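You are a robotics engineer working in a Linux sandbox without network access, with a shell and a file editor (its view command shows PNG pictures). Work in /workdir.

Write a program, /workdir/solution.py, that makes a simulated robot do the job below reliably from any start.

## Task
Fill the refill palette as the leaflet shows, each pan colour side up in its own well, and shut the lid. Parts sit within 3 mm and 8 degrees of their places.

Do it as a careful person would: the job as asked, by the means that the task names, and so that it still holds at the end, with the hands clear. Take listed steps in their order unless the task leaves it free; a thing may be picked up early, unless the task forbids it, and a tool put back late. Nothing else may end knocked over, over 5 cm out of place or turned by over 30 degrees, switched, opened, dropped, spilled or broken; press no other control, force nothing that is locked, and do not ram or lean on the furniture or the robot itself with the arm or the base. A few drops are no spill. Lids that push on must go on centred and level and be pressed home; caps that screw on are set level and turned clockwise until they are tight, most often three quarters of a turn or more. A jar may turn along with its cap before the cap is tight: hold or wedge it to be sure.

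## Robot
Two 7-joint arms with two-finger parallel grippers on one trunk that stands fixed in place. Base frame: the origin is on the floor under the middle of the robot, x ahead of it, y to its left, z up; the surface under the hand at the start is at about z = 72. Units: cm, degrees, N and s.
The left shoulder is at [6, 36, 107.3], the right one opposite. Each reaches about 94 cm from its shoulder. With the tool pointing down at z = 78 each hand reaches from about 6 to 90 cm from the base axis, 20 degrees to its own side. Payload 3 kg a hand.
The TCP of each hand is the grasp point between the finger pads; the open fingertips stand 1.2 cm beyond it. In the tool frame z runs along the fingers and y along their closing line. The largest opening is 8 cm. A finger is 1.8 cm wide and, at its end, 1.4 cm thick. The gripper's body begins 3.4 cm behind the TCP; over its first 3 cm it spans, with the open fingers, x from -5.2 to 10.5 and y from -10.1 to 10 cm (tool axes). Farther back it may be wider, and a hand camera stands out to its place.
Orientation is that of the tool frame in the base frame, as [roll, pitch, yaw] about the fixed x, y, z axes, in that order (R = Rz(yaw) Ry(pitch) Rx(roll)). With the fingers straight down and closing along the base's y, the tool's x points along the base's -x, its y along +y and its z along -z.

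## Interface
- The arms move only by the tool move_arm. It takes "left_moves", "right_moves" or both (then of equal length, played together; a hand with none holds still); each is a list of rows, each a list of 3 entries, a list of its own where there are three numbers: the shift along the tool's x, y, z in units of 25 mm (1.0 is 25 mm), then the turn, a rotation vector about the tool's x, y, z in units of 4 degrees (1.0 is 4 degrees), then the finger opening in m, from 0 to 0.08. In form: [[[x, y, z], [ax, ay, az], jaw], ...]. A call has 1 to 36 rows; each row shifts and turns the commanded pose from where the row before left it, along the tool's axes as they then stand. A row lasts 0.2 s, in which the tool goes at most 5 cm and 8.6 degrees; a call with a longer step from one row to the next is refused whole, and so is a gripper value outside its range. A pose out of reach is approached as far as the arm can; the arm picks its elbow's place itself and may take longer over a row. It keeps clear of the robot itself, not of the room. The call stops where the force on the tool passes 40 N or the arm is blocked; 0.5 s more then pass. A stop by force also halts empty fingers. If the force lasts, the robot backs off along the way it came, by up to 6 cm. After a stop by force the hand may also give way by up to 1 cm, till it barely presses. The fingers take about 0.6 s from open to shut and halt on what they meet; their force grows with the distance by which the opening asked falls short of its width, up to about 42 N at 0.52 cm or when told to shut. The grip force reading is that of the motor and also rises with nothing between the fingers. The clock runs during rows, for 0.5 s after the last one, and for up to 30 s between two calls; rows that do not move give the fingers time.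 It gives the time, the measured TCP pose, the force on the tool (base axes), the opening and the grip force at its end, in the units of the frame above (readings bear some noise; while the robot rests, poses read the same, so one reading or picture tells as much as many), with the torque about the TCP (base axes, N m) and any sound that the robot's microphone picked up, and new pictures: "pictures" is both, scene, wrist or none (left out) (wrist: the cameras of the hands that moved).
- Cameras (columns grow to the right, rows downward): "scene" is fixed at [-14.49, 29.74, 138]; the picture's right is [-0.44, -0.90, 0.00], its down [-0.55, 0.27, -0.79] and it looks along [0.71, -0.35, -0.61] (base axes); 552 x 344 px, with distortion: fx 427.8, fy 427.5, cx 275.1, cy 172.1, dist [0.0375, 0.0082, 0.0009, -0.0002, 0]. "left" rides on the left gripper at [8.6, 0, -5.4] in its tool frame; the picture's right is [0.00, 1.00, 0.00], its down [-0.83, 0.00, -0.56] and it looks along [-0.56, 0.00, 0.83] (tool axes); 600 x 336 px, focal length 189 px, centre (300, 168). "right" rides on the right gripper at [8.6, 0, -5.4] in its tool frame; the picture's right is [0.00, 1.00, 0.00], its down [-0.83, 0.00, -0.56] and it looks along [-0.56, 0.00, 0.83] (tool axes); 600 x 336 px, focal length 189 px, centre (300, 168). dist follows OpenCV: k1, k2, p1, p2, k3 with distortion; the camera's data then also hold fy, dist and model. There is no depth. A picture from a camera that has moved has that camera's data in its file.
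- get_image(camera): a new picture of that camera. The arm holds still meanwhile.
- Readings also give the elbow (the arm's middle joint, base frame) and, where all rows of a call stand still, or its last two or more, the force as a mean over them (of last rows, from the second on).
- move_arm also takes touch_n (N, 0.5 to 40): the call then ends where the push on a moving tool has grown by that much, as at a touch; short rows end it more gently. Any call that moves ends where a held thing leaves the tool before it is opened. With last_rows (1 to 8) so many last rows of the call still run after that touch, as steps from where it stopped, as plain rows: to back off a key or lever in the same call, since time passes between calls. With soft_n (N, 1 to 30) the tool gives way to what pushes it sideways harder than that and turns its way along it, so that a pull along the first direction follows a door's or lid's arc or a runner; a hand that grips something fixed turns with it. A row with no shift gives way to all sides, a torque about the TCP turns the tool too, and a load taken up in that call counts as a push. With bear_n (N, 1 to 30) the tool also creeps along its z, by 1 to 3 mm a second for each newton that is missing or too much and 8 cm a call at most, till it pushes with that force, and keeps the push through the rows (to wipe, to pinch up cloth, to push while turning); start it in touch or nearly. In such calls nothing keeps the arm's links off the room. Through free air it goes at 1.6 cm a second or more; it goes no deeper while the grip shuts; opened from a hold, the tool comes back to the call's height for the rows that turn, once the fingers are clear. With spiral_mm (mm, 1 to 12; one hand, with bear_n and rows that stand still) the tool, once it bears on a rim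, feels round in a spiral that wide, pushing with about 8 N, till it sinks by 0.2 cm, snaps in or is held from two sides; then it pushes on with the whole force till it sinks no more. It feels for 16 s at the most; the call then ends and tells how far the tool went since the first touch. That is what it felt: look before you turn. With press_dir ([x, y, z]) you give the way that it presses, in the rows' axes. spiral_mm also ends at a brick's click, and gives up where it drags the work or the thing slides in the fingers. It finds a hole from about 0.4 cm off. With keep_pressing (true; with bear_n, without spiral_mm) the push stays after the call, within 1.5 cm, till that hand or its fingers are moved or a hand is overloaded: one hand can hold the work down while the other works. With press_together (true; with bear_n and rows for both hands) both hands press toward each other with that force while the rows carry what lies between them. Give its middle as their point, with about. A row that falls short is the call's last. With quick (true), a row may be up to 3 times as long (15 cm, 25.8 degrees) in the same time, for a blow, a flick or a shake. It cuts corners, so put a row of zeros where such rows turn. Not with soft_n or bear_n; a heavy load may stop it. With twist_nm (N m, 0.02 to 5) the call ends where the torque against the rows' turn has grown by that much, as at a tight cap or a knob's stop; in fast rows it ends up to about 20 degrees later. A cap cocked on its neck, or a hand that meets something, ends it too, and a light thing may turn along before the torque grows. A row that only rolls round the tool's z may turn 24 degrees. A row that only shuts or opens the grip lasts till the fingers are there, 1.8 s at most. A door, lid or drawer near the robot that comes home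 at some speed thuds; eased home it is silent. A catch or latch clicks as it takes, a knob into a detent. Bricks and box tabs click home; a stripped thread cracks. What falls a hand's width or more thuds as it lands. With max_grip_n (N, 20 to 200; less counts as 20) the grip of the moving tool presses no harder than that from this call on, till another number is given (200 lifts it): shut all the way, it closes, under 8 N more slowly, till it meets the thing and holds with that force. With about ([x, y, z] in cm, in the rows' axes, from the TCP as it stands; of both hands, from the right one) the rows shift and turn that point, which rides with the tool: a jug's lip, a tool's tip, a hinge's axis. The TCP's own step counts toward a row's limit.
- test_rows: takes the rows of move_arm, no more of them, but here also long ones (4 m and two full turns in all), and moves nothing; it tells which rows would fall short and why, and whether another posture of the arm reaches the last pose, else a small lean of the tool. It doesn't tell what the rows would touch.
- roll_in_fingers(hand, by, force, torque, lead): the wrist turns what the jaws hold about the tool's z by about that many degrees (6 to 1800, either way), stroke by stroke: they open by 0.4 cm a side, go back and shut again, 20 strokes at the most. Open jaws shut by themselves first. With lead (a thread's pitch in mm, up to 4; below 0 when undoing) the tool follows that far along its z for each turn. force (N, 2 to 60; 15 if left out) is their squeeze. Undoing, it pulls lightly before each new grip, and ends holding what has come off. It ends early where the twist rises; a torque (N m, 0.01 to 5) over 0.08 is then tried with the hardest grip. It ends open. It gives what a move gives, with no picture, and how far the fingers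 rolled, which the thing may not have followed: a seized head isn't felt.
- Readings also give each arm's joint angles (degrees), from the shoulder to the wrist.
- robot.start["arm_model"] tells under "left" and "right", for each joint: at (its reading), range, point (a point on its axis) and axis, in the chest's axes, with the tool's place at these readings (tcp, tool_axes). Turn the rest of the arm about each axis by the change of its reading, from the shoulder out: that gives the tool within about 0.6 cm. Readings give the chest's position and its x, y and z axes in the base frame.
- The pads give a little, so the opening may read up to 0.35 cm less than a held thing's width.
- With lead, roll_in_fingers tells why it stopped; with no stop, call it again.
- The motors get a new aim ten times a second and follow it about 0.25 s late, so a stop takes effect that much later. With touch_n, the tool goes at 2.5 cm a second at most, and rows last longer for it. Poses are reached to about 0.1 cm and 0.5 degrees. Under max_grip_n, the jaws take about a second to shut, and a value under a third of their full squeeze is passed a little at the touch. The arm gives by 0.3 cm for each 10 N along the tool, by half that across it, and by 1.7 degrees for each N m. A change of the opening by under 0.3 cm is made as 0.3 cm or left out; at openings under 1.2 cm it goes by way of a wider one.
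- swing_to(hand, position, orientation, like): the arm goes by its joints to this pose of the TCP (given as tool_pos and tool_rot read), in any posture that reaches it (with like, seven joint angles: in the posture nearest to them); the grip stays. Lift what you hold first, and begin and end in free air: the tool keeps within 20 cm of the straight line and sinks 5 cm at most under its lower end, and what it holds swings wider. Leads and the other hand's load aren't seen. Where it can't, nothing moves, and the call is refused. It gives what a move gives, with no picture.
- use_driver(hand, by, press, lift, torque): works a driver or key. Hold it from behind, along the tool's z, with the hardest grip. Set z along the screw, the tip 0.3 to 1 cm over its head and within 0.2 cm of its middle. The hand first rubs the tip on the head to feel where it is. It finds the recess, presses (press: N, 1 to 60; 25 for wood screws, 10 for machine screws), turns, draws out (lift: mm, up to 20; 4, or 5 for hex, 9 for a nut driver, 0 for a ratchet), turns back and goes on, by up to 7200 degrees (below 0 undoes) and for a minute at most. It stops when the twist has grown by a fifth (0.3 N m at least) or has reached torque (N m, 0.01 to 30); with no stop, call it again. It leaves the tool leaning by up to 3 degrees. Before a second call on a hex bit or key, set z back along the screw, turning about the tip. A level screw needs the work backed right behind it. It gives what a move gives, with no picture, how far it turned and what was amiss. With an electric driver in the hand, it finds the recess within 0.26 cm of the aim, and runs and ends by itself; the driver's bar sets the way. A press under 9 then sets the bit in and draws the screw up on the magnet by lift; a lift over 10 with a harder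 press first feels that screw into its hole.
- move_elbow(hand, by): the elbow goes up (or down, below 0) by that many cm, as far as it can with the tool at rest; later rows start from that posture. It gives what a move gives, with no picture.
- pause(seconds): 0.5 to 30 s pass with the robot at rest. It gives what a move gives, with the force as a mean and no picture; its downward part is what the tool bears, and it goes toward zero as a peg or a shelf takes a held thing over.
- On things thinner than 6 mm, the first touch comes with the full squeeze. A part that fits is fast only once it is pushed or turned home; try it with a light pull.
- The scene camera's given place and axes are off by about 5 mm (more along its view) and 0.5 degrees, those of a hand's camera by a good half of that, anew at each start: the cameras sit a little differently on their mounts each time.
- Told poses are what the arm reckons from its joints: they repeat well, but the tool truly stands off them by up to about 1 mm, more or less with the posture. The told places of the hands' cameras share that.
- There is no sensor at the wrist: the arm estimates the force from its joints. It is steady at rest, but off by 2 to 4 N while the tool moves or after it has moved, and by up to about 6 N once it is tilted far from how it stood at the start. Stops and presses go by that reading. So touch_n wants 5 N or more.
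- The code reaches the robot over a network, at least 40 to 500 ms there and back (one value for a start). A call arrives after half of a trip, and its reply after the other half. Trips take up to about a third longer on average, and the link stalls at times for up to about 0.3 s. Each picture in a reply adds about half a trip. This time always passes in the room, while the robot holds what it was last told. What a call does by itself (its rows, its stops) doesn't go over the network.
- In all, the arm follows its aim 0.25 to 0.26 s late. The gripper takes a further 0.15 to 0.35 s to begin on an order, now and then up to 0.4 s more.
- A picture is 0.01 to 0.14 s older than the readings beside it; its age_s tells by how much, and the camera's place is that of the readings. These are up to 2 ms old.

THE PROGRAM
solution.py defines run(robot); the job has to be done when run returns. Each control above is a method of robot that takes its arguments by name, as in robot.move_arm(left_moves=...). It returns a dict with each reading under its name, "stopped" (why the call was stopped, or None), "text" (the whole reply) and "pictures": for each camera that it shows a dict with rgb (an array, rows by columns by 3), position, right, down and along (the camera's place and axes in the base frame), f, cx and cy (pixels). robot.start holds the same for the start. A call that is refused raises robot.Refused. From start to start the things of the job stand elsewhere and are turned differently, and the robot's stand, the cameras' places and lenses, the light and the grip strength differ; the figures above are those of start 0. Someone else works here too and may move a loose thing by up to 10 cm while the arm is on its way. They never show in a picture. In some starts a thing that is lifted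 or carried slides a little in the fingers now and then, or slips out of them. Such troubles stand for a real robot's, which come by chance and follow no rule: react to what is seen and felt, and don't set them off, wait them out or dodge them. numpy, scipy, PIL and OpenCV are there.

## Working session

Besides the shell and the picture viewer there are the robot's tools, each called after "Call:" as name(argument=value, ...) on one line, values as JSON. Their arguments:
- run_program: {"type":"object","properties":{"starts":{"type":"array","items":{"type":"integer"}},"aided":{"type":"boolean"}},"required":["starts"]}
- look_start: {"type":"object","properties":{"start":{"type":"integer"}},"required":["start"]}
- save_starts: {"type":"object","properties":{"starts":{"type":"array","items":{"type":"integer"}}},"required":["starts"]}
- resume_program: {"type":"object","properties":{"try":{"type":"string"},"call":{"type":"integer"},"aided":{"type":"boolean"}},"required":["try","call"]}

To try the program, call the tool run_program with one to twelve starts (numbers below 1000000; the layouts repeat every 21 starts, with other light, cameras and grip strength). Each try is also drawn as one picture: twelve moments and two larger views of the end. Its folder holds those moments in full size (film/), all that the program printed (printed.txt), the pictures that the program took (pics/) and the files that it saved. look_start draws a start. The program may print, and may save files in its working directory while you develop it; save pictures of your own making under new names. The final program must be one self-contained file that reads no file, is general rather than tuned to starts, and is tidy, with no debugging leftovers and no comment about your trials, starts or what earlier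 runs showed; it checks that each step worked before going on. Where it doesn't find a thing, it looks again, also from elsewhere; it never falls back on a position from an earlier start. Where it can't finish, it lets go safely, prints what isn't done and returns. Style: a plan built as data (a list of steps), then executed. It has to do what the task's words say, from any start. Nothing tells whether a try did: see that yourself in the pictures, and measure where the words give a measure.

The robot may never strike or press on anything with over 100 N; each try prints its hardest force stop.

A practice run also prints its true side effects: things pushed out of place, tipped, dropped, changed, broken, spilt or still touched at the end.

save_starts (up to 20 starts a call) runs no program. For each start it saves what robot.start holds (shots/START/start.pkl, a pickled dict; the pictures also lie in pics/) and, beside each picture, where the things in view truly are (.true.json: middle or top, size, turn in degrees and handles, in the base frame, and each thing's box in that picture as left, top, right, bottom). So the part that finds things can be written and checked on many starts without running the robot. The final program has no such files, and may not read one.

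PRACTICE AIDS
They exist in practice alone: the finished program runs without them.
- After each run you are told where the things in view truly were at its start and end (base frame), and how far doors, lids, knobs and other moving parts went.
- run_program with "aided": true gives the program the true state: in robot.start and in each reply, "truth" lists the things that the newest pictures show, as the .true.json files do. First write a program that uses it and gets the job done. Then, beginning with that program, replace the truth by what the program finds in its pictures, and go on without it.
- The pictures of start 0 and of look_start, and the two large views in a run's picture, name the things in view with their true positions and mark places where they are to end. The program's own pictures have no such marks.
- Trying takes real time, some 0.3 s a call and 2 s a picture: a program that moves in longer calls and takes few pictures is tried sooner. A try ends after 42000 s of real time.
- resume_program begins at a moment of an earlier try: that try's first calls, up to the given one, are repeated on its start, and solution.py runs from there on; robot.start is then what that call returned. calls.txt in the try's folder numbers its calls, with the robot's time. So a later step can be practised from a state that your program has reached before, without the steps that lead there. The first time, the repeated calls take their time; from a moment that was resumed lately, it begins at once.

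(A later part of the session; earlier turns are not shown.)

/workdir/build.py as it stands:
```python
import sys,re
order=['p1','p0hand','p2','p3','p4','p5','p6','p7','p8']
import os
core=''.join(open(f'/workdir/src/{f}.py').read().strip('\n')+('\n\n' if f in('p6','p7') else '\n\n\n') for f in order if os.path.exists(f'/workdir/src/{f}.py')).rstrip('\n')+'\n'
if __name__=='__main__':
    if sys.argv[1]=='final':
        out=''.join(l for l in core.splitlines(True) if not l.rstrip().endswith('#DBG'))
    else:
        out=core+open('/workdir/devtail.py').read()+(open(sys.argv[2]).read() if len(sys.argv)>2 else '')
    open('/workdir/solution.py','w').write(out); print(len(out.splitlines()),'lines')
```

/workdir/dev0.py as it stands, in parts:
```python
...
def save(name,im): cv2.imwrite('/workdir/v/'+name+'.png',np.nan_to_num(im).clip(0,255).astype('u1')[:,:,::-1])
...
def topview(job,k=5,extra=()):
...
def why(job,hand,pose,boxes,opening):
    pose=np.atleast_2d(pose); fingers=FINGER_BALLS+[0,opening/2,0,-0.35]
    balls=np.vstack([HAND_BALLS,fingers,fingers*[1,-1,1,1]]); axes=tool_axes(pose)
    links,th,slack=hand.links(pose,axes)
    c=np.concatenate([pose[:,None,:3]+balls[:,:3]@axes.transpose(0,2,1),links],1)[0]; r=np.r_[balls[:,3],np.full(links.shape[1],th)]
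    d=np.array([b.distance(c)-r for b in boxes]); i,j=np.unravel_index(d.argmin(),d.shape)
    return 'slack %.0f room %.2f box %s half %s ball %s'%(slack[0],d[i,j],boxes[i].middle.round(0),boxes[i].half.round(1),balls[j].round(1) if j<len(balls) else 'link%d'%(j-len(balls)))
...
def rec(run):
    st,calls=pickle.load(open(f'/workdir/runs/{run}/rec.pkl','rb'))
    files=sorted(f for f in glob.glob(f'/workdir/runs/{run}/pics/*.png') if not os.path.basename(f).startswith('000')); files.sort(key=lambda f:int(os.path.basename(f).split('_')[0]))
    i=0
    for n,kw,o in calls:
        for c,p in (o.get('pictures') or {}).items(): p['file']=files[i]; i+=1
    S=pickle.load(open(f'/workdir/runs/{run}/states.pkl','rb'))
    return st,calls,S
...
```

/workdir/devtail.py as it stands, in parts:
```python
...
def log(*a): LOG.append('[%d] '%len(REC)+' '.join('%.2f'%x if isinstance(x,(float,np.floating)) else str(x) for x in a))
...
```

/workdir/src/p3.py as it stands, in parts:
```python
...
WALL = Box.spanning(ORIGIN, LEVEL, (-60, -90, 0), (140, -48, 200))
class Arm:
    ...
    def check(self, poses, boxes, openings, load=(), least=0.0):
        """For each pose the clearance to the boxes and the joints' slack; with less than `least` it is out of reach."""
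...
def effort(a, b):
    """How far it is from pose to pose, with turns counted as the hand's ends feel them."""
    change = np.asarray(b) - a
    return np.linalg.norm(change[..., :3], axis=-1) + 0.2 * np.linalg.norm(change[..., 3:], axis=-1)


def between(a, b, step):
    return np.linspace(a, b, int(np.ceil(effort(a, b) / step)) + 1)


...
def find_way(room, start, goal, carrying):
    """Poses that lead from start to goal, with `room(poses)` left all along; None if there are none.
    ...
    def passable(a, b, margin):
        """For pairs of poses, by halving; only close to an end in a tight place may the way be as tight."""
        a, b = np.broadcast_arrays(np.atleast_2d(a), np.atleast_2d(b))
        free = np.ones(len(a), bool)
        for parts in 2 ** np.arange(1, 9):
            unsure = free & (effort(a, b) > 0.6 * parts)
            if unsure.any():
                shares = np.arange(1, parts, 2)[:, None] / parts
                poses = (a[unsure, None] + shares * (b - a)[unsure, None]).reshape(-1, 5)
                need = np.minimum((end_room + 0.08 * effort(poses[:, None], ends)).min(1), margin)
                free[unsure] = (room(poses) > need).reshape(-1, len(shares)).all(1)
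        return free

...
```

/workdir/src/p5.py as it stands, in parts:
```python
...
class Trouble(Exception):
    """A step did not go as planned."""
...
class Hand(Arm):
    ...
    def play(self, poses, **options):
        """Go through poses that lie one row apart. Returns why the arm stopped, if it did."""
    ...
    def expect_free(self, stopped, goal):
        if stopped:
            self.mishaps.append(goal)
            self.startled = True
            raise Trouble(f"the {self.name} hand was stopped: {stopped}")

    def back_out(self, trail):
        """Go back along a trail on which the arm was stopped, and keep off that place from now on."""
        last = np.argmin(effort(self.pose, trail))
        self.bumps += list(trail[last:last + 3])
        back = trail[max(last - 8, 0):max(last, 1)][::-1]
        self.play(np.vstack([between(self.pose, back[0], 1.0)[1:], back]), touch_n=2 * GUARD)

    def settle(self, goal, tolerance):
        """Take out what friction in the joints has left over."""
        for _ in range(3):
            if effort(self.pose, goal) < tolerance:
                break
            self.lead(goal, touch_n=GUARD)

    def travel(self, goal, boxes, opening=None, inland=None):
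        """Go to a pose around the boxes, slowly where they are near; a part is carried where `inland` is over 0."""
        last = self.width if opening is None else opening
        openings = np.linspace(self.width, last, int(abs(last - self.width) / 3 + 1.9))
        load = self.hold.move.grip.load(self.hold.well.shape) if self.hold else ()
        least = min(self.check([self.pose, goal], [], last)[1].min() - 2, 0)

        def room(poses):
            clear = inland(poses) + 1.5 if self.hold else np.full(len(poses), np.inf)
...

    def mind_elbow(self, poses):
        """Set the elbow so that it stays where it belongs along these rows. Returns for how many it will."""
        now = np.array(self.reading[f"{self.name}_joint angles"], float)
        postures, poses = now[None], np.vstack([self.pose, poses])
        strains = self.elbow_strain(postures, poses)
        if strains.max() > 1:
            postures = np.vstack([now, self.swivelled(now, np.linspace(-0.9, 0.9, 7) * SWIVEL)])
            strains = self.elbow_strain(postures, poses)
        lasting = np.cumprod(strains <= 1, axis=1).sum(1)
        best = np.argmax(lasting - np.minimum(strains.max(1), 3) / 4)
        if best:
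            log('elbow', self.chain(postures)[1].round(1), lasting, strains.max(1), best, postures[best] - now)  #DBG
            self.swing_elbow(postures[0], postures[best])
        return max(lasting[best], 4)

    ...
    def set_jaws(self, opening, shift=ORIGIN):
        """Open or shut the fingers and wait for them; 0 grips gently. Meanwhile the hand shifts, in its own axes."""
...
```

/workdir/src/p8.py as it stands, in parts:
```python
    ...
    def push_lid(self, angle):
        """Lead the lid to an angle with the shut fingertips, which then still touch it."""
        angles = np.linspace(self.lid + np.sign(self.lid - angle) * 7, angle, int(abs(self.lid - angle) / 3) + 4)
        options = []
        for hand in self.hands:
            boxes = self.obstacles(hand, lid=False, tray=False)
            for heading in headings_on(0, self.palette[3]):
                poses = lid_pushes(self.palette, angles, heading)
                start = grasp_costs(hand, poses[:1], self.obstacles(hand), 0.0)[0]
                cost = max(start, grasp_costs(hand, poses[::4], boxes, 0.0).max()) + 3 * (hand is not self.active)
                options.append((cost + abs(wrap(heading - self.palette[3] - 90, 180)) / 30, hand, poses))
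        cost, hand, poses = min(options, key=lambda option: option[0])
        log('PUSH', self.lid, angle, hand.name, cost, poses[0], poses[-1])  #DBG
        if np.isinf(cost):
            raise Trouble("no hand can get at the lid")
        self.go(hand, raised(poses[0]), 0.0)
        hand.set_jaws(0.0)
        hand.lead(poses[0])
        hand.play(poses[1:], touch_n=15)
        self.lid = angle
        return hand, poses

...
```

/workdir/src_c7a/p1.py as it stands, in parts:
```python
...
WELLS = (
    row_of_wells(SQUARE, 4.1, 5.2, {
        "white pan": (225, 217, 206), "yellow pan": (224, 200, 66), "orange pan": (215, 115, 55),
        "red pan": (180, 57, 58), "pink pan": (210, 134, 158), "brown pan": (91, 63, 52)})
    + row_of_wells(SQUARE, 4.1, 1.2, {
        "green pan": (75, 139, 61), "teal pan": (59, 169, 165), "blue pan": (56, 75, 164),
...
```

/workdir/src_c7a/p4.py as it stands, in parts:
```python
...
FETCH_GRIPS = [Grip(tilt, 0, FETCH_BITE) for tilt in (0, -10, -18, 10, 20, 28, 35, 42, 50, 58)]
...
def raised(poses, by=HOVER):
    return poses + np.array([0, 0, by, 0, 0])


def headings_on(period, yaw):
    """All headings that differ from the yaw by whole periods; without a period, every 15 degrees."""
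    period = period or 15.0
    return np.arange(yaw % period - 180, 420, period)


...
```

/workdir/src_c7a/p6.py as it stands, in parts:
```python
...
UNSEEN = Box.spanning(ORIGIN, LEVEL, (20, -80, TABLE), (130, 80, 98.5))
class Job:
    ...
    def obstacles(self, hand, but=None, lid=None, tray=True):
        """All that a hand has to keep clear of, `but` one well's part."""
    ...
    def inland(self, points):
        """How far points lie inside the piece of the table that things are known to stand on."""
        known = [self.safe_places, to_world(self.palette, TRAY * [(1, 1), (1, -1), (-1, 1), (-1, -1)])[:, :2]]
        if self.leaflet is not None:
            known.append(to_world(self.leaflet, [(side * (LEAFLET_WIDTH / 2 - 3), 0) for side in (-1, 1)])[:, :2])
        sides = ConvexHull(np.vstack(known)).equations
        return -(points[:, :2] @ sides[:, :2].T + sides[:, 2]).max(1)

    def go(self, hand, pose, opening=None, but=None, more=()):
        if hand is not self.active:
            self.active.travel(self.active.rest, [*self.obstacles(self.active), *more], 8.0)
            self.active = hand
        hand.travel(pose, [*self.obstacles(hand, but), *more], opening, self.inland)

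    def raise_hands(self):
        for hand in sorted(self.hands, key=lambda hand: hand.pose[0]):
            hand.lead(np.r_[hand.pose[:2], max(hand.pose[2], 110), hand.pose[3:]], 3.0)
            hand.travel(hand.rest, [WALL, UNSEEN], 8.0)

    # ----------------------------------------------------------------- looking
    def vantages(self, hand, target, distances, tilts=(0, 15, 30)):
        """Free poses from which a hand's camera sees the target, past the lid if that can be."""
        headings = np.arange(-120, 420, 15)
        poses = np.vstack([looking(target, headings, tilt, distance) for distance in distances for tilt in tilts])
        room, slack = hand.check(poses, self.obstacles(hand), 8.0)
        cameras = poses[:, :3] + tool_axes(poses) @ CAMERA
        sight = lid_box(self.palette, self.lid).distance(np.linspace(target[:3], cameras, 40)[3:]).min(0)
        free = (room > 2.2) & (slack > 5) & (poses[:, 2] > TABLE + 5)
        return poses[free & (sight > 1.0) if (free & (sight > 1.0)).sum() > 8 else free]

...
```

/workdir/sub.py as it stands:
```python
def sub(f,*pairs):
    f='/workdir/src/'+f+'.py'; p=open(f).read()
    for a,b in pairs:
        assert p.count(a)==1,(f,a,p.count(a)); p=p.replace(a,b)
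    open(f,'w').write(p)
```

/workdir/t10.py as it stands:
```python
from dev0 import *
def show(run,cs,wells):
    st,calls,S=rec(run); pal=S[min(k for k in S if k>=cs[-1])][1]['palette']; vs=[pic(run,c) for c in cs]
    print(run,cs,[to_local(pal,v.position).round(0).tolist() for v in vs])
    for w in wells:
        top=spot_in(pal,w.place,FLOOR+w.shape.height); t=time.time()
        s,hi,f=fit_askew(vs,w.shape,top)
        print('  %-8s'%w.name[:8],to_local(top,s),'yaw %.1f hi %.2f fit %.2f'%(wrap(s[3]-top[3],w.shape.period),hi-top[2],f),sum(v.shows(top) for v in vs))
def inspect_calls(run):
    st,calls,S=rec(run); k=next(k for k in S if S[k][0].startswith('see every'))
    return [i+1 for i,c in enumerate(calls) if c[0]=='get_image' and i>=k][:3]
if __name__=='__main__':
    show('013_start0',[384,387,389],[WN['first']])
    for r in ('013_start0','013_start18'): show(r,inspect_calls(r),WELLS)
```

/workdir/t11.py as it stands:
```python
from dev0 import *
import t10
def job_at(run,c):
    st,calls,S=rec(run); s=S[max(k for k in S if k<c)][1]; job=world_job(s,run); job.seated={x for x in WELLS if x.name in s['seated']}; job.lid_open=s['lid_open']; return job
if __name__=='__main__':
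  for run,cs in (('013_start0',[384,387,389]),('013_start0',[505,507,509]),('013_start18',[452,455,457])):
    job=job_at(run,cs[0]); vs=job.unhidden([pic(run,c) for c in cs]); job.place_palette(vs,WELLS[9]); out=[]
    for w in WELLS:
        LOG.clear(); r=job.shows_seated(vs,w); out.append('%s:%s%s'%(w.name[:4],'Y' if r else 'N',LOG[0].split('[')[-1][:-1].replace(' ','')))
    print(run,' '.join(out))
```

```bash
cd /workdir && W=230 ./lg 017_start8 48 75
```

```text
[48] play right 3 [86.02 -8.6 74.82 343.66 34.9] err [0.02 0.02 0.04 0.11 -0.1] 3.99 [0.7, -0.2, 1.5] t 123.80 sw 8.83 ey -25.91 twist 12.84 
[49] play right 4 [86.02 -8.61 73.78 343.56 34.9] err [0.02 0.01 0. 0.01 -0.1] 3.99 [0.8, 0.0, 1.7] t 125.50 sw 8.82 ey -25.89 twist 12.47 
[50] jaws 0.00 2.54 16.50 None [86.01 -8.6 73.76 343.66 34.9]
[50] held [-0.44 0.02 0.62 -262.11] [0.01 0.02 -0.02 0.11 -0.1] None
[51] play right 3 [85.97 -8.71 76.42 343.58 35.2] err [-0.03 -0.09 -0.06 0.04 0.2] 2.54 [1.2, -1.4, 0.8] t 130.00 sw 8.26 ey -26.00 twist 13.06 
[51] way [[72.0, 14.0, 76.5, 342.0, 35.0]]
[52] play right 11 [72.05 14. 76.58 342.07 35.] err [0.05 0. 0.1 0.07 0.] 2.54 [0.6, -1.6, 1.1] t 133.20 sw 7.83 ey -15.41 twist 10.34 
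[53] play right 2 [71.97 14.1 74.78 342.09 34.8] err [-0.03 0.1 0. 0.09 -0.2] 2.54 [0.7, -1.0, 1.0] t 134.90 sw 7.99 ey -15.20 twist 9.96 
[54] play right 9 [71.97 14.04 73.74 341.56 35.4] err [-0.03 0.04 0.26 -0.44 0.4] 2.54 [1.7, -0.4, 2.2] stopped in row 9 (right hand): the force on the tool changed by as much as was asked; the commanded pose now lies on the row's
[54] put [-0.03 0.04 -0.04 -0.44 0.4] [71.97 14.04 72.98 341.56]
[55] jaws 4.04 4.03 0.10 None [72.02 14. 73.86 341.57 35.2]
[56] play right 4 [72.02 13.97 77.55 341.53 35.] err [0. -0.03 -0.01 -0.04 -0.2] 4.03 [1.0, -0.9, 2.0] t 141.50 sw 7.54 ey -15.41 twist 10.33 
[56] SEAT white pan left G-8,0.4 [72.1 14.42 73.89 71.56 -8.] [67.98 -10.91 74.54 89.36 -8.] 14.38
[56] way [[34.0, -35.0, 114.0, 180.0, 0.0]]
[56] elbow [7.5 -11.7 -7.8 -3.9 0. 3.9 7.8 11.7] [20 18 18 18 19 19 20 22] [1.53 3.95 3.45 2.96 2.45 1.98 1.5 1.04] 7 [-2.13 0.42 4.28 -0.36 -4.52 1.45 1.]
swung 1 [-0.05 0.05 0.04 0. 0.] [0.73 -0.12 -1.38 0.06 1.52 -0.45 -0.3] None 142.80
[58] play right 22 [41.05 -25.98 107.15 209.78 6.5] err [0.01 -0.05 -0.1 -0.14 0.02] 8.00 [0.6, 0.0, -0.2] t 148.20 sw -3.30 ey -36.68 twist -2.27 
[58] elbow [-3.3 -11.7 -7.8 -3.9 -0. 3.9 7.8 11.7] [0 1 6 0 0 0 0 0] [1.14 1.21 0.74 1.06 1.65 2.27 2.91 3.51] 2 [-8.16 -0.55 7.46 -0.04 3.7 0.17 -3.34]
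swung 1 [-0.02 -0.01 0.03 0.21 0.1] [1.66 0.15 -1.46 -0.06 -0.8 0.13 0.54] None 149.60
[60] play right 6 [33.99 -35.01 113.97 179.7 0.1] err [-0.01 -0.01 -0.03 -0.3 0.1] 8.00 [1.5, -0.8, 0.7] t 151.70 sw -8.56 ey -32.78 twist -5.51 
[60] way [[72.1, 14.4, 77.6, 71.6, -8.0]]
[61] play left 20 [71.97 14.54 77.53 71.6 -7.8] err [-0.13 0.12 -0.06 0.04 0.2] 3.76 [-0.2, 0.1, 0.0] t 156.80 sw -0.30 ey 27.38 twist -3.10 
[62] fit square [71.99 14.17 73. 340.78] [-0.02 0.13] -0.78 [0. 1. 1. 0.] 0.02
[62] TROUBLE set the white pan into its well it was not where it had been
[62] way [[71.6, 12.8, 82.9, 75.0, 0.0]]
[63] play left 3 [71.65 12.74 82.96 74.9 -0.3] err [0.01 -0.05 0.01 -0.1 -0.3] 7.98 [0.3, 1.1, -0.5] t 159.60 sw -4.05 ey 25.29 twist -3.35 
[64] way [[70.7, 14.4, 82.9, -15.0, 0.0]]
[65] play left 14 [70.78 14.38 82.98 -15. 0.1] err [0.06 0.01 0.03 0. 0.1] 7.98 [0.5, 0.0, -0.1] t 164.00 sw 7.51 ey 30.40 twist 6.46 
[66] way [[73.2, 13.7, 82.9, 165.0, 0.0]]
[66] elbow [7.5 -11.7 -7.8 -3.9 -0. 3.9 7.8 11.7] [22 1 5 10 14 18 22 26] [1.23 2.89 2.56 2.22 1.87 1.53 1.2 0.88] 7 [-5.27 0.88 6.1 -0.23 -5.86 0.74 3.41]
swung 1 [-0.02 0.01 0.03 0.1 0.1] [0.47 -0.08 -0.5 0.13 0.46 -0.14 -0.21] None 166.10
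[68] play left 26 [73.21 13.73 82.92 164.9 0.1] err [-0.01 0.02 -0.03 -0.1 0.1] 7.98 [-0.4, 0.8, -0.2] t 172.20 sw -9.80 ey 23.69 twist -7.26 
[69] palette [57.82 -6.08 72.65 179.83] [0.03 -0.09 0. 0.47] 6 12 False 0.11
[69] palette [57.87 -6.06 72.67 179.91] [0.08 -0.06 0.02 0.55] 10 15 False 0.17
[69] palette [57.85 -6.07 72.65 179.99] [0.06 -0.07 0. 0.63] 4 5 False 0.20
[69] standing [72.27 14.34 74.6 130.] 0.34
[69] seated finds white pan []
[69] askew False [71.97 13.95 72.95 70.24 -0.07 0.44 0.02] 0.80
[69] candidate False [72.12 14.04 73. 70.] 0.67 0.08 0.10 [71.97 13.95 72.95 70.24] 72.96 0.80
[69] askew False [60.08 1.26 74.49 -2.27 12.43 -44.35 -0.14] 0.29
[69] candidate False [60.12 1.29 74.65 10.] 0.21 0.11 0.25 [60.08 1.26 74.49 -2.27] 75.43 0.29
[69] askew False [59.76 0.56 73.95 85.22 39.17 31.03 0.03] 0.30
[69] candidate False [58.92 0.99 74.15 70.] 0.14 0.11 0.24 [59.76 0.56 73.95 85.22] 74.95 0.30
[69] askew True [69.32 0.19 73.11 0.85 0.54 2.58 -0.05] 0.48
[69] candidate True [69.72 1.14 74.15 0.] 0.16 0.25 0.29 [69.32 0.19 73.11 0.85] 73.17 0.48
[69] askew True [69.32 0.21 73.11 1.42 0.61 3.65 -0.04] 0.48
[69] candidate True [69.42 0.99 73.65 0.] 0.15 0.25 0.29 [69.32 0.21 73.11 1.42] 73.19 0.48
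[69] askew True [68.96 0.82 74.26 -3.18 4.44 -53.51 -0.07] 0.31
[69] candidate True [68.97 1.74 74.65 0.] 0.15 0.25 0.33 [68.96 0.82 74.26 -3.18] 75.30 0.31
[69] askew True [68.33 1.35 74.95 0.9 0.64 -26.15 0.06] 0.16
[69] candidate True [67.47 1.89 74.65 0.] 0.13 0.25 0.62 [68.33 1.35 74.95 0.9] 75.53 0.16
[69] askew True [59.3 21.68 71.58 90.71 -7.84 7.33 0.06] 0.21
[69] candidate True [59.07 21.39 73. 80.] 0.13 0.25 1.37 [59.3 21.68 71.58 90.71] 71.82 0.21
[69] FOUND white pan [71.97 13.95 72.95 70.24] 72.96 False
[69] SEAT white pan left G-8,0.4 [72.11 14.33 73.89 70.24 -8.] [68.09 -10.89 74.54 89.91 -8.] 10.41
[69] way [[72.1, 14.3, 77.6, 70.2, -8.0]]
[70] play left 15 [72.14 14.31 77.62 70.19 -7.6] err [0.03 -0.02 0.03 -0.05 0.4] 3.65 [0.8, 0.9, -0.3] t 179.40 sw 7.26 ey 30.09 twist 3.35 
[71] fit square [71.93 13.96 73. 70.73] [-0.01 0.04] 0.49 [0.67 1. 1. 0.] 0.01
[72] play left 3 [72.05 14.4 74.91 70.79 -8.4] err [-0.01 0.06 0.02 0.06 -0.4] 3.65 [-0.5, 0.7, 0.3] t 181.60 sw 7.89 ey 30.10 twist 3.58 
[73] play left 1 [72.1 14.27 74.9 70.73 -7.9] err [0.04 -0.07 0.01 -0. 0.1] 3.65 [0.2, 0.8, 0.1] t 182.70 sw 7.64 ey 29.99 twist 3.56 
[74] play left 4 [72.01 14.36 73.88 70.81 -7.9] err [-0.05 0.02 -0.01 0.08 0.1] 3.65 [-0.3, 1.3, 0.3] t 184.50 sw 7.79 ey 30.01 twist 3.53 
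[75] jaws 0.00 2.52 18.90 None [72.02 14.36 73.89 70.83 -7.9]
[75] held [-0.28 0.04 0.94 -0.1] [-0.04 0.02 -0. 0.1 0.1] None
```

```bash
cd /workdir && cat > e2.py <<'E'
from sub import sub
sub('p3',
('''                need = np.minimum((end_room + 0.08 * effort(poses[:, None], ends)).min(1), margin)
''','''                gone = effort(poses[:, None], ends)
                need = np.maximum(end_room + 0.08 * gone, np.minimum(end_room + 0.4 * gone, 0.4))
                need = np.minimum(need.min(1), margin)
'''))
s=open('src/p5.py').read()
a=s.index('    def travel(');b=s.index('    def mind_elbow')
s=s[:a]+'''    def travel(self, goal, boxes, inland=None):
        """Go to a pose around the boxes, slowly where they are near; a part is carried where `inland` is over 0."""
        ends = np.array([self.pose, goal])
        load = self.hold.move.grip.load(self.hold.well.shape) if self.hold else ()
        least = min(self.check(ends, [], self.width)[1].min() - 2, 0)
        bumps = [bump for bump in self.bumps if effort(ends, bump).min() > 4]
        shore = min(inland(ends).min(), 0) - 1.5 if self.hold else None

        def room(poses):
            clear = inland(poses) - shore if self.hold else np.full(len(poses), np.inf)
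            for bump in bumps:
                clear = np.minimum(clear, effort(poses, bump) - 2.5)
            over = clear > -3
            if over.any():
                clear[over] = np.minimum(clear[over], self.check(poses[over], boxes, self.width, load, least)[0])
            return clear

        way = find_way(room, self.pose, goal, self.hold is not None)
        if way is None:
            self.mishaps.append(goal)
            raise Trouble(f"the {self.name} hand finds no way")
        log('way', np.array(way).round(1).tolist(), 'ends', room(ends))  #DBG
        trail, poses = [self.pose], []
        for a, b in zip([self.pose] + way, way):
            fine = between(a, b, 0.2)
            pace = np.clip(1.5 * ndimage.minimum_filter1d(room(fine), 41), 1.0, 3.0 if self.hold else 4.2)
            rows = np.maximum(effort(a, b) / pace, np.abs(b - a)[3:].sum() / 7.5)
            clock = np.r_[0, np.cumsum(rows[1:] / (len(fine) - 1))] if len(fine) > 1 else np.zeros(1)
            shares = np.interp(np.linspace(0, clock[-1], int(clock[-1]) + 2), clock, np.linspace(0, 1, len(fine)))
            poses += [a + share * (b - a) for share in shares[1:]] + [b]
        while poses:
            count = self.mind_elbow(poses)
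            stopped = self.play(np.array(poses[:count]))
            trail, poses = trail + poses[:count], poses[count:]
            if stopped:
                self.back_out(np.array(trail))
            self.expect_free(stopped, goal)
        self.settle(goal, 0.5)
        if effort(self.pose, goal) > 1.0:
            self.mishaps.append(goal)
            raise Trouble(f"the {self.name} hand fell short")

'''+s[b:]
open('src/p5.py','w').write(s)
sub('p6',
('''    def go(self, hand, pose, opening=None, but=None, more=()):
        if hand is not self.active:
            self.active.travel(self.active.rest, [*self.obstacles(self.active), *more], 8.0)
            self.active = hand
        hand.travel(pose, [*self.obstacles(hand, but), *more], opening, self.inland)
''','''    def go(self, hand, pose, opening=None, but=None, more=()):
        """Bring a hand to a pose, with the other one at rest; its jaws travel at the narrower of their openings."""
        if hand is not self.active:
            self.active.travel(self.active.rest, [*self.obstacles(self.active), *more])
            self.active = hand
        if opening is not None and opening < hand.jaw:
            hand.set_jaws(opening)
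        hand.travel(pose, [*self.obstacles(hand, but), *more], self.inland)
        if opening is not None and opening > hand.jaw:
            hand.set_jaws(opening)
'''),
('''            hand.travel(hand.rest, [WALL, UNSEEN], 8.0)
''','''            hand.travel(hand.rest, [WALL, UNSEEN])
'''),
('''        room, slack = hand.check(poses, self.obstacles(hand), 8.0)
''','''        room, slack = hand.check(poses, self.obstacles(hand), (8.0, 3.0))
'''))
sub('p8',('''        self.go(hand, raised(poses[0]), 0.0)
        hand.set_jaws(0.0)
''','''        self.go(hand, raised(poses[0]), 0.0)
'''))
E
python e2.py; grep -n "jaw" src/p[5-8].py | grep -v log
```

```text
src/p5.py:27:        self.jaw = 8.0
src/p5.py:54:        rows = [[shift, turn, self.jaw / 100] for shift, turn in zip(shifts.tolist(), turns.tolist())]
src/p5.py:157:    def set_jaws(self, opening, shift=ORIGIN):
src/p5.py:159:        self.jaw = opening
src/p6.py:71:        """Bring a hand to a pose, with the other one at rest; its jaws travel at the narrower of their openings."""
src/p6.py:75:        if opening is not None and opening < hand.jaw:
src/p6.py:76:            hand.set_jaws(opening)
src/p6.py:78:        if opening is not None and opening > hand.jaw:
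src/p6.py:79:            hand.set_jaws(opening)
src/p7.py:117:            hand.set_jaws(0.0)
src/p7.py:121:            hand.set_jaws(opening)
src/p7.py:146:        hand.set_jaws(opening, 0.1 * hand.axes[2] + (0, aside, 0))
```

```bash
cd /workdir && python - <<'E'
from sub import sub
sub('p6',('''        if opening is not None and opening < hand.jaw:
            hand.set_jaws(opening)
        hand.travel(pose, [*self.obstacles(hand, but), *more], self.inland)
        if opening is not None and opening > hand.jaw:
''','''        change = 0.0 if opening is None else opening - hand.jaw
        if change < -0.2:
            hand.set_jaws(opening)
        hand.travel(pose, [*self.obstacles(hand, but), *more], self.inland)
        if change > 0.2:
'''))
E
grep -n "travel(" src/*.py *.py | grep -v solution; python build.py dev; python -c "import solution"
```

```text
src/p5.py:89:    def travel(self, goal, boxes, inland=None):
src/p6.py:73:            self.active.travel(self.active.rest, [*self.obstacles(self.active), *more])
src/p6.py:78:        hand.travel(pose, [*self.obstacles(hand, but), *more], self.inland)
src/p6.py:85:            hand.travel(hand.rest, [WALL, UNSEEN])
e2.py:9:a=s.index('    def travel(');b=s.index('    def mind_elbow')
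e2.py:10:s=s[:a]+'''    def travel(self, goal, boxes, inland=None):
e2.py:57:            self.active.travel(self.active.rest, [*self.obstacles(self.active), *more], 8.0)
e2.py:59:        hand.travel(pose, [*self.obstacles(hand, but), *more], opening, self.inland)
e2.py:63:            self.active.travel(self.active.rest, [*self.obstacles(self.active), *more])
e2.py:67:        hand.travel(pose, [*self.obstacles(hand, but), *more], self.inland)
e2.py:71:('''            hand.travel(hand.rest, [WALL, UNSEEN], 8.0)
e2.py:72:''','''            hand.travel(hand.rest, [WALL, UNSEEN])
2009 lines
```

Call:
run_program(starts=[8,2,10,11], aided=true)

```text
start 8: the program ran to its end; ended at 1436 s after 685 calls; force stops 0; side effects: none; picture: runs/018_start8/film.png
truly, at the start (base frame, cm): refill palette middle [57.9, -6.0, 72.6], turned 180.0 degrees; white eyeshadow pan middle [86.0, -8.7, 72.5], turned -8.0 degrees; yellow eyeshadow pan middle [77.5, 1.0, 72.5], turned -57.0 degrees; orange eyeshadow pan middle [78.6, 16.5, 72.5], turned -120.0 degrees; red eyeshadow pan middle [50.3, 7.4, 72.5], turned -158.0 degrees; pink eyeshadow pan middle [76.6, -13.7, 72.5], turned 21.0 degrees; brown eyeshadow pan middle [72.6, -20.5, 72.5], turned 82.0 degrees; green eyeshadow pan middle [59.4, -22.8, 72.5], turned -128.0 degrees; teal eyeshadow pan middle [85.8, -1.0, 72.5], turned -170.0 degrees; blue eyeshadow pan middle [83.9, -21.7, 72.5], turned 16.0 degrees; purple eyeshadow pan middle [84.3, 11.9, 72.5], turned -88.0 degrees; grey eyeshadow pan middle [86.7, 4.3, 72.5], turned -58.0 degrees; black eyeshadow pan middle [72.8, 4.8, 72.5], turned 98.0 degrees; highlighter pan middle [34.5, -20.4, 72.5], turned 87.0 degrees; rose blush pan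 middle [66.9, 10.1, 72.5], turned 33.0 degrees; peach blush pan middle [58.6, 9.3, 72.5], turned 80.0 degrees
truly, at the end (base frame, cm): refill palette middle [58.8, -6.0, 72.6], turned -180.0 degrees; white eyeshadow pan middle [69.1, -11.1, 73.2], turned 0.0 degrees; yellow eyeshadow pan middle [65.0, -11.1, 73.2], turned -90.0 degrees; orange eyeshadow pan middle [60.8, -11.2, 73.2], turned -90.0 degrees; red eyeshadow pan middle [56.7, -11.2, 73.2], turned -90.0 degrees; pink eyeshadow pan middle [52.6, -11.2, 73.2], turned 90.0 degrees; brown eyeshadow pan middle [48.5, -11.2, 73.2], turned 90.0 degrees; green eyeshadow pan middle [69.1, -7.1, 73.2], turned -89.0 degrees; teal eyeshadow pan middle [65.0, -7.1, 73.2], turned -179.0 degrees; blue eyeshadow pan middle [60.9, -7.2, 73.2], turned 0.0 degrees; purple eyeshadow pan middle [56.7, -7.2, 73.2], turned 0.0 degrees; grey eyeshadow pan middle [52.7, -7.2, 73.2], turned 0.0 degrees; black eyeshadow pan middle [48.5, -7.2, 73.2], turned 90.0 degrees; highlighter pan middle [67.5, -2.9, 73.1], turned 117.0 degrees; rose blush pan middle [61.6, -3.0, 73.1], turned 34.0 degrees; peach blush pan middle [55.9, -3.0, 73.1], turned 81.0 degrees
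Not done: set the second applicator into its well (no hand can get at the second applicator).
Not done: see every part in its well (no hand can get at the second applicator).
Not done: shut the lid (an earlier step is not done).
685 calls; slips 0 troubles 16 []

start 2: the program ran to its end; ended at 1007 s after 587 calls; force stops 0; side effects: none; picture: runs/018_start2/film.png
truly, at the start (base frame, cm): refill palette middle [50.0, -7.8, 72.6], turned 180.0 degrees; white eyeshadow pan middle [58.6, 5.9, 72.5], turned 171.0 degrees; yellow eyeshadow pan middle [77.7, -10.4, 72.5], turned 108.0 degrees; orange eyeshadow pan middle [62.0, -21.0, 72.5], turned -104.0 degrees; red eyeshadow pan middle [73.4, 9.8, 72.5], turned 49.0 degrees; pink eyeshadow pan middle [73.3, -18.4, 72.5], turned 132.0 degrees; brown eyeshadow pan middle [44.0, 11.2, 72.5], turned 176.0 degrees; green eyeshadow pan middle [78.5, 3.8, 72.5], turned 122.0 degrees; teal eyeshadow pan middle [66.1, 6.4, 72.5], turned 131.0 degrees; blue eyeshadow pan middle [53.7, 8.2, 72.5], turned -72.0 degrees; purple eyeshadow pan middle [66.5, 12.8, 72.5], turned 57.0 degrees; grey eyeshadow pan middle [84.7, 2.8, 72.5], turned -41.0 degrees; black eyeshadow pan middle [82.9, -28.1, 72.5], turned 175.0 degrees; highlighter pan middle [30.3, 5.5, 72.5], turned -87.0 degrees; rose blush pan middle [29.1, 13.6, 72.5], turned -3.0 degrees; peach blush pan middle [25.4, -5.2, 72.5], turned -163.0 degrees
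truly, at the end (base frame, cm): refill palette middle [50.5, -7.7, 72.6], turned 180.0 degrees; white eyeshadow pan middle [60.7, -12.9, 73.2], turned 90.0 degrees; yellow eyeshadow pan middle [56.6, -12.9, 73.2], turned 90.0 degrees; orange eyeshadow pan middle [52.5, -12.9, 73.2], turned -90.0 degrees; red eyeshadow pan middle [48.4, -12.8, 73.2], turned 90.0 degrees; pink eyeshadow pan middle [44.3, -12.8, 73.2], turned 90.0 degrees; brown eyeshadow pan middle [40.2, -12.8, 73.2], turned -90.0 degrees; green eyeshadow pan middle [60.7, -8.9, 73.2], turned 90.0 degrees; teal eyeshadow pan middle [56.7, -8.9, 73.2], turned 90.0 degrees; blue eyeshadow pan middle [52.5, -8.9, 73.2], turned -90.0 degrees; purple eyeshadow pan middle [48.5, -8.8, 73.2], turned 90.0 degrees; grey eyeshadow pan middle [44.4, -8.9, 73.2], turned 0.0 degrees; black eyeshadow pan middle [40.2, -8.9, 73.2], turned 180.0 degrees; highlighter pan middle [59.1, -4.7, 73.1], turned -87.0 degrees; rose blush pan middle [53.3, -4.6, 73.1], turned -4.0 degrees; peach blush pan middle [47.6, -4.7, 73.1], turned -163.0 degrees
The palette is filled and its lid is shut.
587 calls; slips 0 troubles 0 []

start 10: the program ran to its end; ended at 1317 s after 684 calls; force stops 0; side effects: none; picture: runs/018_start10/film.png
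truly, at the start (base frame, cm): refill palette middle [53.1, -10.8, 72.6], turned 81.0 degrees; white eyeshadow pan middle [84.5, -0.4, 72.5], turned -3.0 degrees; yellow eyeshadow pan middle [77.5, 0.7, 72.5], turned -55.0 degrees; orange eyeshadow pan middle [52.7, 10.6, 72.5], turned 67.0 degrees; red eyeshadow pan middle [82.2, -13.0, 72.5], turned 79.0 degrees; pink eyeshadow pan middle [86.9, -22.7, 72.5], turned -44.0 degrees; brown eyeshadow pan middle [67.2, -14.6, 72.5], turned 123.0 degrees; green eyeshadow pan middle [68.3, -3.0, 72.5], turned -157.0 degrees; teal eyeshadow pan middle [86.9, 4.5, 72.5], turned -71.0 degrees; blue eyeshadow pan middle [75.0, -10.4, 72.5], turned 111.0 degrees; purple eyeshadow pan middle [82.1, 13.9, 72.5], turned -144.0 degrees; grey eyeshadow pan middle [61.6, 12.1, 72.5], turned -13.0 degrees; black eyeshadow pan middle [78.8, -22.6, 72.5], turned 95.0 degrees; highlighter pan middle [37.4, -4.7, 72.5], turned 76.0 degrees; rose blush pan middle [30.1, 3.5, 72.5], turned -73.0 degrees; peach blush pan middle [30.2, -7.4, 72.5], turned 13.0 degrees
truly, at the end (base frame, cm): refill palette middle [52.8, -11.4, 72.6], turned 81.0 degrees; white eyeshadow pan middle [46.1, -20.6, 73.2], turned -9.0 degrees; yellow eyeshadow pan middle [46.7, -16.6, 73.2], turned 171.0 degrees; orange eyeshadow pan middle [47.3, -12.5, 73.2], turned 81.0 degrees; red eyeshadow pan middle [47.9, -8.5, 73.2], turned -99.0 degrees; pink eyeshadow pan middle [48.7, -4.5, 73.2], turned -9.0 degrees; brown eyeshadow pan middle [49.3, -0.4, 73.2], turned 171.0 degrees; green eyeshadow pan middle [50.0, -21.2, 73.2], turned 171.0 degrees; teal eyeshadow pan middle [50.6, -17.2, 73.2], turned -99.0 degrees; blue eyeshadow pan middle [51.3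, -13.2, 73.2], turned 81.0 degrees; purple eyeshadow pan middle [51.9, -9.2, 73.2], turned 81.0 degrees; grey eyeshadow pan middle [52.5, -5.1, 73.2], turned -9.0 degrees; black eyeshadow pan middle [53.2, -1.0, 73.2], turned 81.0 degrees; highlighter pan middle [54.4, -20.4, 73.1], turned 53.0 degrees; rose blush pan middle [55.3, -14.6, 73.1], turned -67.0 degrees; peach blush pan middle [56.2, -8.9, 73.1], turned -11.0 degrees
Not done: set the second applicator into its well (the left hand finds no way).
Not done: see every part in its well (row 1 steps farther than a row can; nothing moved).
Not done: shut the lid (an earlier step is not done).
Not done: take the hands away (row 1 steps farther than a row can; nothing moved).
676 calls; slips 0 troubles 18 []

start 11: the program ran to its end; ended at 1310 s after 789 calls; force stops 0; side effects: none; picture: runs/018_start11/film.png
truly, at the start (base frame, cm): refill palette middle [50.5, 1.2, 72.6], turned -180.0 degrees; white eyeshadow pan middle [73.2, -5.0, 72.5], turned -26.0 degrees; yellow eyeshadow pan middle [81.2, 20.4, 72.5], turned -13.0 degrees; orange eyeshadow pan middle [71.3, 19.3, 72.5], turned -27.0 degrees; red eyeshadow pan middle [79.7, -9.8, 72.5], turned 156.0 degrees; pink eyeshadow pan middle [80.5, -1.5, 72.5], turned -23.0 degrees; brown eyeshadow pan middle [87.2, 10.9, 72.5], turned 141.0 degrees; green eyeshadow pan middle [71.2, 9.1, 72.5], turned -137.0 degrees; teal eyeshadow pan middle [76.5, -16.6, 72.5], turned 89.0 degrees; blue eyeshadow pan middle [55.1, -11.4, 72.5], turned 159.0 degrees; purple eyeshadow pan middle [68.5, -9.8, 72.5], turned 86.0 degrees; grey eyeshadow pan middle [56.0, 13.7, 72.5], turned -15.0 degrees; black eyeshadow pan middle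 [56.5, -16.5, 72.5], turned 137.0 degrees; highlighter pan middle [35.2, 12.4, 72.5], turned -9.0 degrees; rose blush pan middle [32.5, 19.3, 72.5], turned -83.0 degrees; peach blush pan middle [26.2, -0.1, 72.5], turned -170.0 degrees
truly, at the end (base frame, cm): refill palette middle [51.6, 1.2, 72.6], turned -179.0 degrees; white eyeshadow pan middle [61.9, -3.9, 73.2], turned -89.0 degrees; yellow eyeshadow pan middle [57.8, -4.0, 73.2], turned 1.0 degrees; orange eyeshadow pan middle [53.7, -3.9, 73.2], turned 1.0 degrees; red eyeshadow pan middle [49.6, -4.0, 73.2], turned 90.0 degrees; pink eyeshadow pan middle [45.5, -4.0, 73.2], turned 0.0 degrees; brown eyeshadow pan middle [41.4, -4.1, 73.2], turned 91.0 degrees; green eyeshadow pan middle [61.9, 0.1, 73.2], turned -89.0 degrees; teal eyeshadow pan middle [57.8, 0.0, 73.2], turned 91.0 degrees; blue eyeshadow pan middle [53.7, 0.1, 73.2], turned -180.0 degrees; purple eyeshadow pan middle [49.6, 0.0, 73.2], turned 91.0 degrees; grey eyeshadow pan middle [45.5, -0.1, 73.2], turned 1.0 degrees; black eyeshadow pan middle [41.4, -0.1, 73.2], turned -179.0 degrees; highlighter pan middle [60.3, 4.3, 73.1], turned -8.0 degrees; rose blush pan middle [54.5, 4.3, 73.1], turned -83.0 degrees; peach blush pan middle [48.6, 4.1, 73.1], turned -170.0 degrees
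The palette is filled and its lid is shut.
789 calls; slips 0 troubles 2 []
```

```bash
cd /workdir; ./rs 018_start8 "STEP set the (fi|se|ap)|SLIP|TROUBLE|STAGE|PUSH|lid now|real|Error" | head -40; ./rs 018_start10 "STEP set the (fi|se|ap)|SLIP|TROUBLE|STAGE|PUSH|lid now|real|Error" | head -50; ./rs 018_start11 "TROUBLE|real|lid now";./rs 018_start2 "TROUBLE|real|lid now"
```

```text
== 018_start8
[44] STAGE white pan right G35,0 -8 [85.9 -8.65 73.78 342. 35.] [76. 10. 73.78 362. 35.] 25.67
[66] TROUBLE white pan it was not where it had been
[173] STAGE pink pan right G-10,0 0 [76.6 -13.6 73.62 380. -10.] [52. 8. 73.62 380. -10.] 21.61
[212] PUSH 111.81 55.00 left 4.69 [58.69 -23.06 86.01 90.59 0.] [58.53 -7.33 86.17 90.59 0.]
[225] lid now 54.75
[225] STAGE brown pan right G0,0 0 [72.55 -20.65 73.48 270. 0.] [52. 6. 73.48 230. 0.] 19.67
[238] STAGE green pan right G0,0 0 [59.2 -22.75 73.48 230. 0.] [76. -22. 73.48 270. 0.] 21.86
[251] STAGE blue pan right G-18,0 0 [83.8 -21.55 73.7 200. -18.] [74. 12. 73.7 220. -18.] 23.36
[253] TROUBLE brown pan it was not where it had been
[261] PUSH 54.75 111.81 right 3.32 [58.66 -1.82 85.17 270.09 -0.] [58.68 -18.07 86.83 270.09 0.]
[272] lid now 112.97
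[315] STAGE teal pan right G42,0 0 [85.75 -1. 73.77 370. 42.] [78. 10. 73.77 370. 42.] 30.10
[394] TROUBLE purple pan it lay otherwise than it had seemed
[411] STAGE grey pan left G35,0 45 [86.65 4.4 73.78 -15. 35.] [76. 10. 73.78 25. 35.] 26.98
[490] TROUBLE grey pan it does not go into its well
[531] STEP first applicator
[552] STEP second applicator
[552] TROUBLE second applicator no hand can get at the second applicator
[552] TROUBLE second applicator no hand can get at the second applicator
[552] TROUBLE second applicator no hand can get at the second applicator
[552] TROUBLE second applicator no hand can get at the second applicator
[552] TROUBLE second applicator no hand can get at the second applicator
[552] TROUBLE second applicator no hand can get at the second applicator
[552] TROUBLE second applicator no hand can get at the second applicator
[638] TROUBLE see every part in its well no hand can get at the second applicator
[653] TROUBLE see every part in its well no hand can get at the second applicator
[663] TROUBLE see every part in its well no hand can get at the second applicator
[673] TROUBLE see every part in its well no hand can get at the second applicator
[683] TROUBLE see every part in its well no hand can get at the second applicator
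[685] real 970.50 cpu 134.84
== 018_start10
[41] STAGE white pan right G35,0 8 [84.7 -0.4 73.78 368. 35.] [70. 4. 73.78 328. 35.] 28.33
[81] TROUBLE yellow pan the fingers did not get it squarely
[181] STAGE pink pan right G-18,0 -8 [86.8 -22.75 73.7 212. -18.] [78. -16. 73.7 232. -18.] 20.63
[252] TROUBLE green pan it was not where it had been
[281] STAGE teal pan left G35,0 45 [86.95 4.7 73.78 -25. 35.] [74. -2. 73.78 -5. 35.] 27.05
[479] STEP first applicator
[479] PUSH 112.10 55.00 right 3.00 [35.9 -8.56 85.97 170.57 0.] [51.49 -11.15 86.17 170.57 0.]
[490] lid now 54.49
[490] STAGE first applicator right G0,0 0 [38.8 9.65 73.38 400. 0.] [64. 6. 73.38 400. 0.] 17.61
[502] STAGE highlighter left G0,0 0 [37.6 -4.6 73.48 135. 0.] [54. 10. 73.48 115. 0.] 16.91
[519] STAGE bronzer left G-10,0 0 [39.1 -16.3 73.62 195. -10.] [68. -8. 73.62 215. -10.] 18.33
[531] PUSH 54.49 112.10 left 3.33 [56.69 -12.01 85.13 -9.43 -0.] [40.54 -9.33 86.8 -9.43 0.]
[546] lid now 111.65
[569] STEP second applicator
[569] STAGE second applicator left G50,0 -12 [31. -28.75 73.64 43. 50.] [32. -28. 73.64 3. 50.] 42.73
[570] TROUBLE second applicator the left hand finds no way
[570] STAGE second applicator left G50,0 -12 [31. -28.75 73.64 43. 50.] [32. -20. 73.64 23. 50.] 53.90
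[570] TROUBLE second applicator the left hand finds no way
[570] STAGE second applicator left G50,0 -12 [31. -28.75 73.64 43. 50.] [32. -20. 73.64 23. 50.] 61.90
[570] TROUBLE second applicator the left hand finds no way
[570] STAGE second applicator left G50,0 -12 [31. -28.75 73.64 43. 50.] [32. -20. 73.64 23. 50.] 69.90
[570] TROUBLE second applicator the left hand finds no way
[570] STAGE second applicator left G50,0 -12 [31. -28.75 73.64 43. 50.] [32. -20. 73.64 23. 50.] 77.90
[570] TROUBLE second applicator the left hand finds no way
[570] STAGE second applicator left G50,0 -12 [31. -28.75 73.64 43. 50.] [32. -20. 73.64 23. 50.] 85.90
[570] TROUBLE second applicator the left hand finds no way
[570] STAGE second applicator left G50,0 -12 [31. -28.75 73.64 43. 50.] [32. -20. 73.64 23. 50.] 93.90
[570] TROUBLE second applicator the left hand finds no way
[654] STAGE second applicator left G50,0 -12 [31. -28.75 73.64 43. 50.] [32. -18. 73.64 23. 50.] 101.42
[655] TROUBLE see every part in its well the left hand finds no way
[672] STAGE second applicator left G50,0 -12 [31. -28.75 73.64 43. 50.] [68. -10. 73.64 43. 50.] 109.97
[675] TROUBLE see every part in its well row 1 steps farther than a row can; nothing moved
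[675] TROUBLE see every part in its well row 1 steps farther than a row can; nothing moved
[675] TROUBLE see every part in its well row 1 steps farther than a row can; nothing moved
[675] TROUBLE see every part in its well row 1 steps farther than a row can; nothing moved
[676] TROUBLE take the hands away row 1 steps farther than a row can; nothing moved
[676] TROUBLE take the hands away row 1 steps farther than a row can; nothing moved
[676] TROUBLE take the hands away row 1 steps farther than a row can; nothing moved
[676] TROUBLE take the hands away row 1 steps farther than a row can; nothing moved
[676] real 953.17 cpu 166.63
== 018_start11
[51] TROUBLE white pan it was not where it had been
[63] TROUBLE white pan it was not where it had been
[392] lid now 54.93
[448] lid now 111.70
[787] lid now 0.46
[789] real 951.97 cpu 110.82
== 018_start2
[131] lid now 54.77
[157] lid now 112.03
[582] lid now 0.24
[587] real 717.37 cpu 76.79
```

```bash
cd /workdir; cat > t23.py <<'E'
from t11 import *
ims=[]
for run,c in (('018_start8',553),('018_start10',570)):
    st,calls,S=rec(run); job=job_at(run,c)
    w=[x for x in WELLS if 'second' in x.name][0]
    print(run,job.palette,job.lid,job.leaflet,{k.name:v for k,v in job.loose.items()},len(job.clutter))
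    ims.append(topview(job,6))
    for h in job.hands:
        for g in FETCH_GRIPS[:5]:
            ps=g.poses(job.loose[w],headings_on(180,job.loose[w][3]))
            for p in ps:
                r,s=h.check(p,[],3)
                if s[0]>-25 and g.tilt in (0,20): print(h.name,g.tilt,p,why(job,h,p,job.obstacles(h,w),2.2))
save('a',np.hstack(ims))
E
python t23.py; W=200 ./lg 018_start10 670 676 | head -20
```

```text
018_start8 [ 58.77  -6.02  72.65 180.47] 112.9654348631834 [  50.07  -32.3    72.   -185.03] {'second applicator': array([ 56.2 , -17.65,  72.9 ,   5.  ]), 'highlighter': array([ 34.6 , -20.35,  73.  ,   0.  ]), 'rose blush': array([66.85, 10.1 , 73.  ,  0.  ]), 'peach blush': array([58.6 ,  9.35, 73.  ,  0.  ]), 'bronzer': array([44.65, 11.3 , 73.  ,  0.  ])} 50
left 0 [ 56.2  -17.65  73.38   5.     0.  ] slack 43 room -2.89 box [ 59. -20.  87.] half [12.8  0.2  0.4] ball [  0.    0.  -13.    4.7]
left 0 [ 56.2  -17.65  73.38 185.     0.  ] slack 43 room -2.89 box [ 59. -20.  87.] half [12.8  0.2  0.4] ball [  0.    0.  -13.    4.7]
left 20 [ 56.2  -17.65  73.62   5.    20.  ] slack 29 room -3.12 box [ 59. -17.  80.] half [12.8  7.6  0.1] ball [  0.    0.  -13.    4.7]
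left 20 [ 56.2  -17.65  73.62 185.    20.  ] slack 7 room -2.47 box [ 59. -17.  80.] half [12.8  7.6  0.1] ball [  0.    0.  -13.    4.7]
right 0 [ 56.2  -17.65  73.38 185.     0.  ] slack 18 room -2.89 box [ 59. -20.  87.] half [12.8  0.2  0.4] ball [  0.    0.  -13.    4.7]
right 0 [ 56.2  -17.65  73.38 365.     0.  ] slack 18 room -2.89 box [ 59. -20.  87.] half [12.8  0.2  0.4] ball [  0.    0.  -13.    4.7]
right 20 [ 56.2  -17.65  73.62 185.    20.  ] slack 48 room -2.47 box [ 59. -17.  80.] half [12.8  7.6  0.1] ball [  0.    0.  -13.    4.7]
right 20 [ 56.2  -17.65  73.62 365.    20.  ] slack -2 room -3.12 box [ 59. -17.  80.] half [12.8  7.6  0.1] ball [  0.    0.  -13.    4.7]
018_start10 [ 52.81 -11.33  72.65  81.  ] 111.64841805528543 [  60.09  -29.25   72.   -185.57] {'second applicator': array([ 31.  , -28.75,  72.9 ,  55.  ]), 'highlighter': array([ 53.98,   9.95,  73.  , 115.  ]), 'rose blush': array([30.25,  3.65, 73.  ,  0.  ]), 'peach blush': array([30.4, -7.3, 73. ,  0. ]), 'bronzer': array([ 68.06,  -8.04,  73.  , 215.  ])} 40
left 0 [ 31.   -28.75  73.38  55.     0.  ] slack 38 room -1.69 box [ 59. -45.  80.] half [21. 15. 10.] ball [ 1.2  9.3 -4.3  1. ]
left 0 [ 31.   -28.75  73.38 235.     0.  ] slack -15 room -1.69 box [ 59. -45.  80.] half [21. 15. 10.] ball [-1.2 -9.3 -4.3  1. ]
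left 20 [ 31.   -28.75  73.62  55.    20.  ] slack 42 room -0.93 box [ 59. -45.  80.] half [21. 15. 10.] ball [ 1.2  9.3 -4.3  1. ]
left 20 [ 31.   -28.75  73.62 235.    20.  ] slack 8 room -3.32 box [39. -9. 87.] half [1.7 0.4 0.3] ball link2
right 20 [ 31.   -28.75  73.62 235.    20.  ] slack -2 room -2.38 box [ 59. -45.  80.] half [21. 15. 10.] ball [-1.2 -9.3 -4.3  1. ]
[670] way [[49.3, -18.7, 82.9, 210.0, 15.0]] ends [2.45 3.97]
[671] play left 12 [49.35 -18.73 82.87 210.2 15.3] err [0. 0.01 -0.06 0.2 0.3] 7.97 [1.2, -0.7, 2.1] t 1294.00 sw -9.47 ey 12.59 twist -9.80 
[672] fit square [46.7 -16.59 73.65 81.05] [0.01 -0.03] 0.01 [0.92 1. 0.33 0.92] 0.05
[672] fit square [47.28 -12.56 73.65 80.73] [-0.02 0.03] -0.31 [0.67 1. 0.92 0.83] -0.00
[672] fit square [47.88 -8.48 73.65 80.85] [0.01 0.07] -0.20 [1. 0.75 1. 1.] 0.05
[672] fit square [48.6 -4.42 73.65 81.87] [0.03 -0.01] 0.83 [1. 0.75 0.75 0.] -0.01
[672] fit square [49.22 -0.38 73.65 80.97] [0.01 0.01] -0.08 [1. 0.42 1. 0.92] 0.05
[672] fit square [49.97 -21.25 73.65 81.16] [0.02 0.03] 0.12 [1. 1. 0.67 0.83] 0.03
[672] fit square [50.59 -17.22 73.65 80.55] [-0.01 0.04] -0.49 [1. 0.92 0.92 0.25] 0.03
[672] fit square [51.27 -13.18 73.65 80.36] [-0.01 -0.01] -0.68 [1. 0.83 0.92 1.] 0.03
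[672] fit square [51.87 -9.16 73.65 80.73] [-0.05 0.02] -0.31 [0.83 0.42 1. 0.92] 0.03
[672] fit square [52.46 -5.14 73.65 81.58] [-0.08 0.08] 0.54 [0.67 0.92 0.75 0.75] 0.04
[672] fit square [53.2 -0.98 73.65 81.25] [0.04 -0.01] 0.21 [1. 0.92 1. 1.] 0.02
[672] fit round [54.4 -20.35 73.65 81.04] [0.05 -0.01] -0.00 [0.92 0.83 0.92 0.92] 0.02
[672] fit round [55.28 -14.65 73.65 81.04] [0.02 0.] 0.00 [0.92 0.83 0.75 0.92] 0.02
[672] fit round [56.11 -8.96 73.65 81.04] [-0.04 0.07] 0.00 [0.92 0.58 0.67 0.58] 0.03
[672] fit round [57.1 -3.21 73.65 81.04] [-0. -0.01] 0.00 [0.92 1. 1. 1.] 0.01
[672] palette [52.75 -11.32 72.65 81.1] [-0.02 0.01 -0. 0.06] 14 16 False 0.28
[672] fit square [46.69 -16.58 73.65 80.94] [0.02 -0.01] -0.10 [1. 0.92 1. 1.] 0.02
[672] fit square [47.3 -12.56 73.65 81.48] [-0.02 0.01] 0.44 [1. 0.75 1. 0.83] 0.02
```

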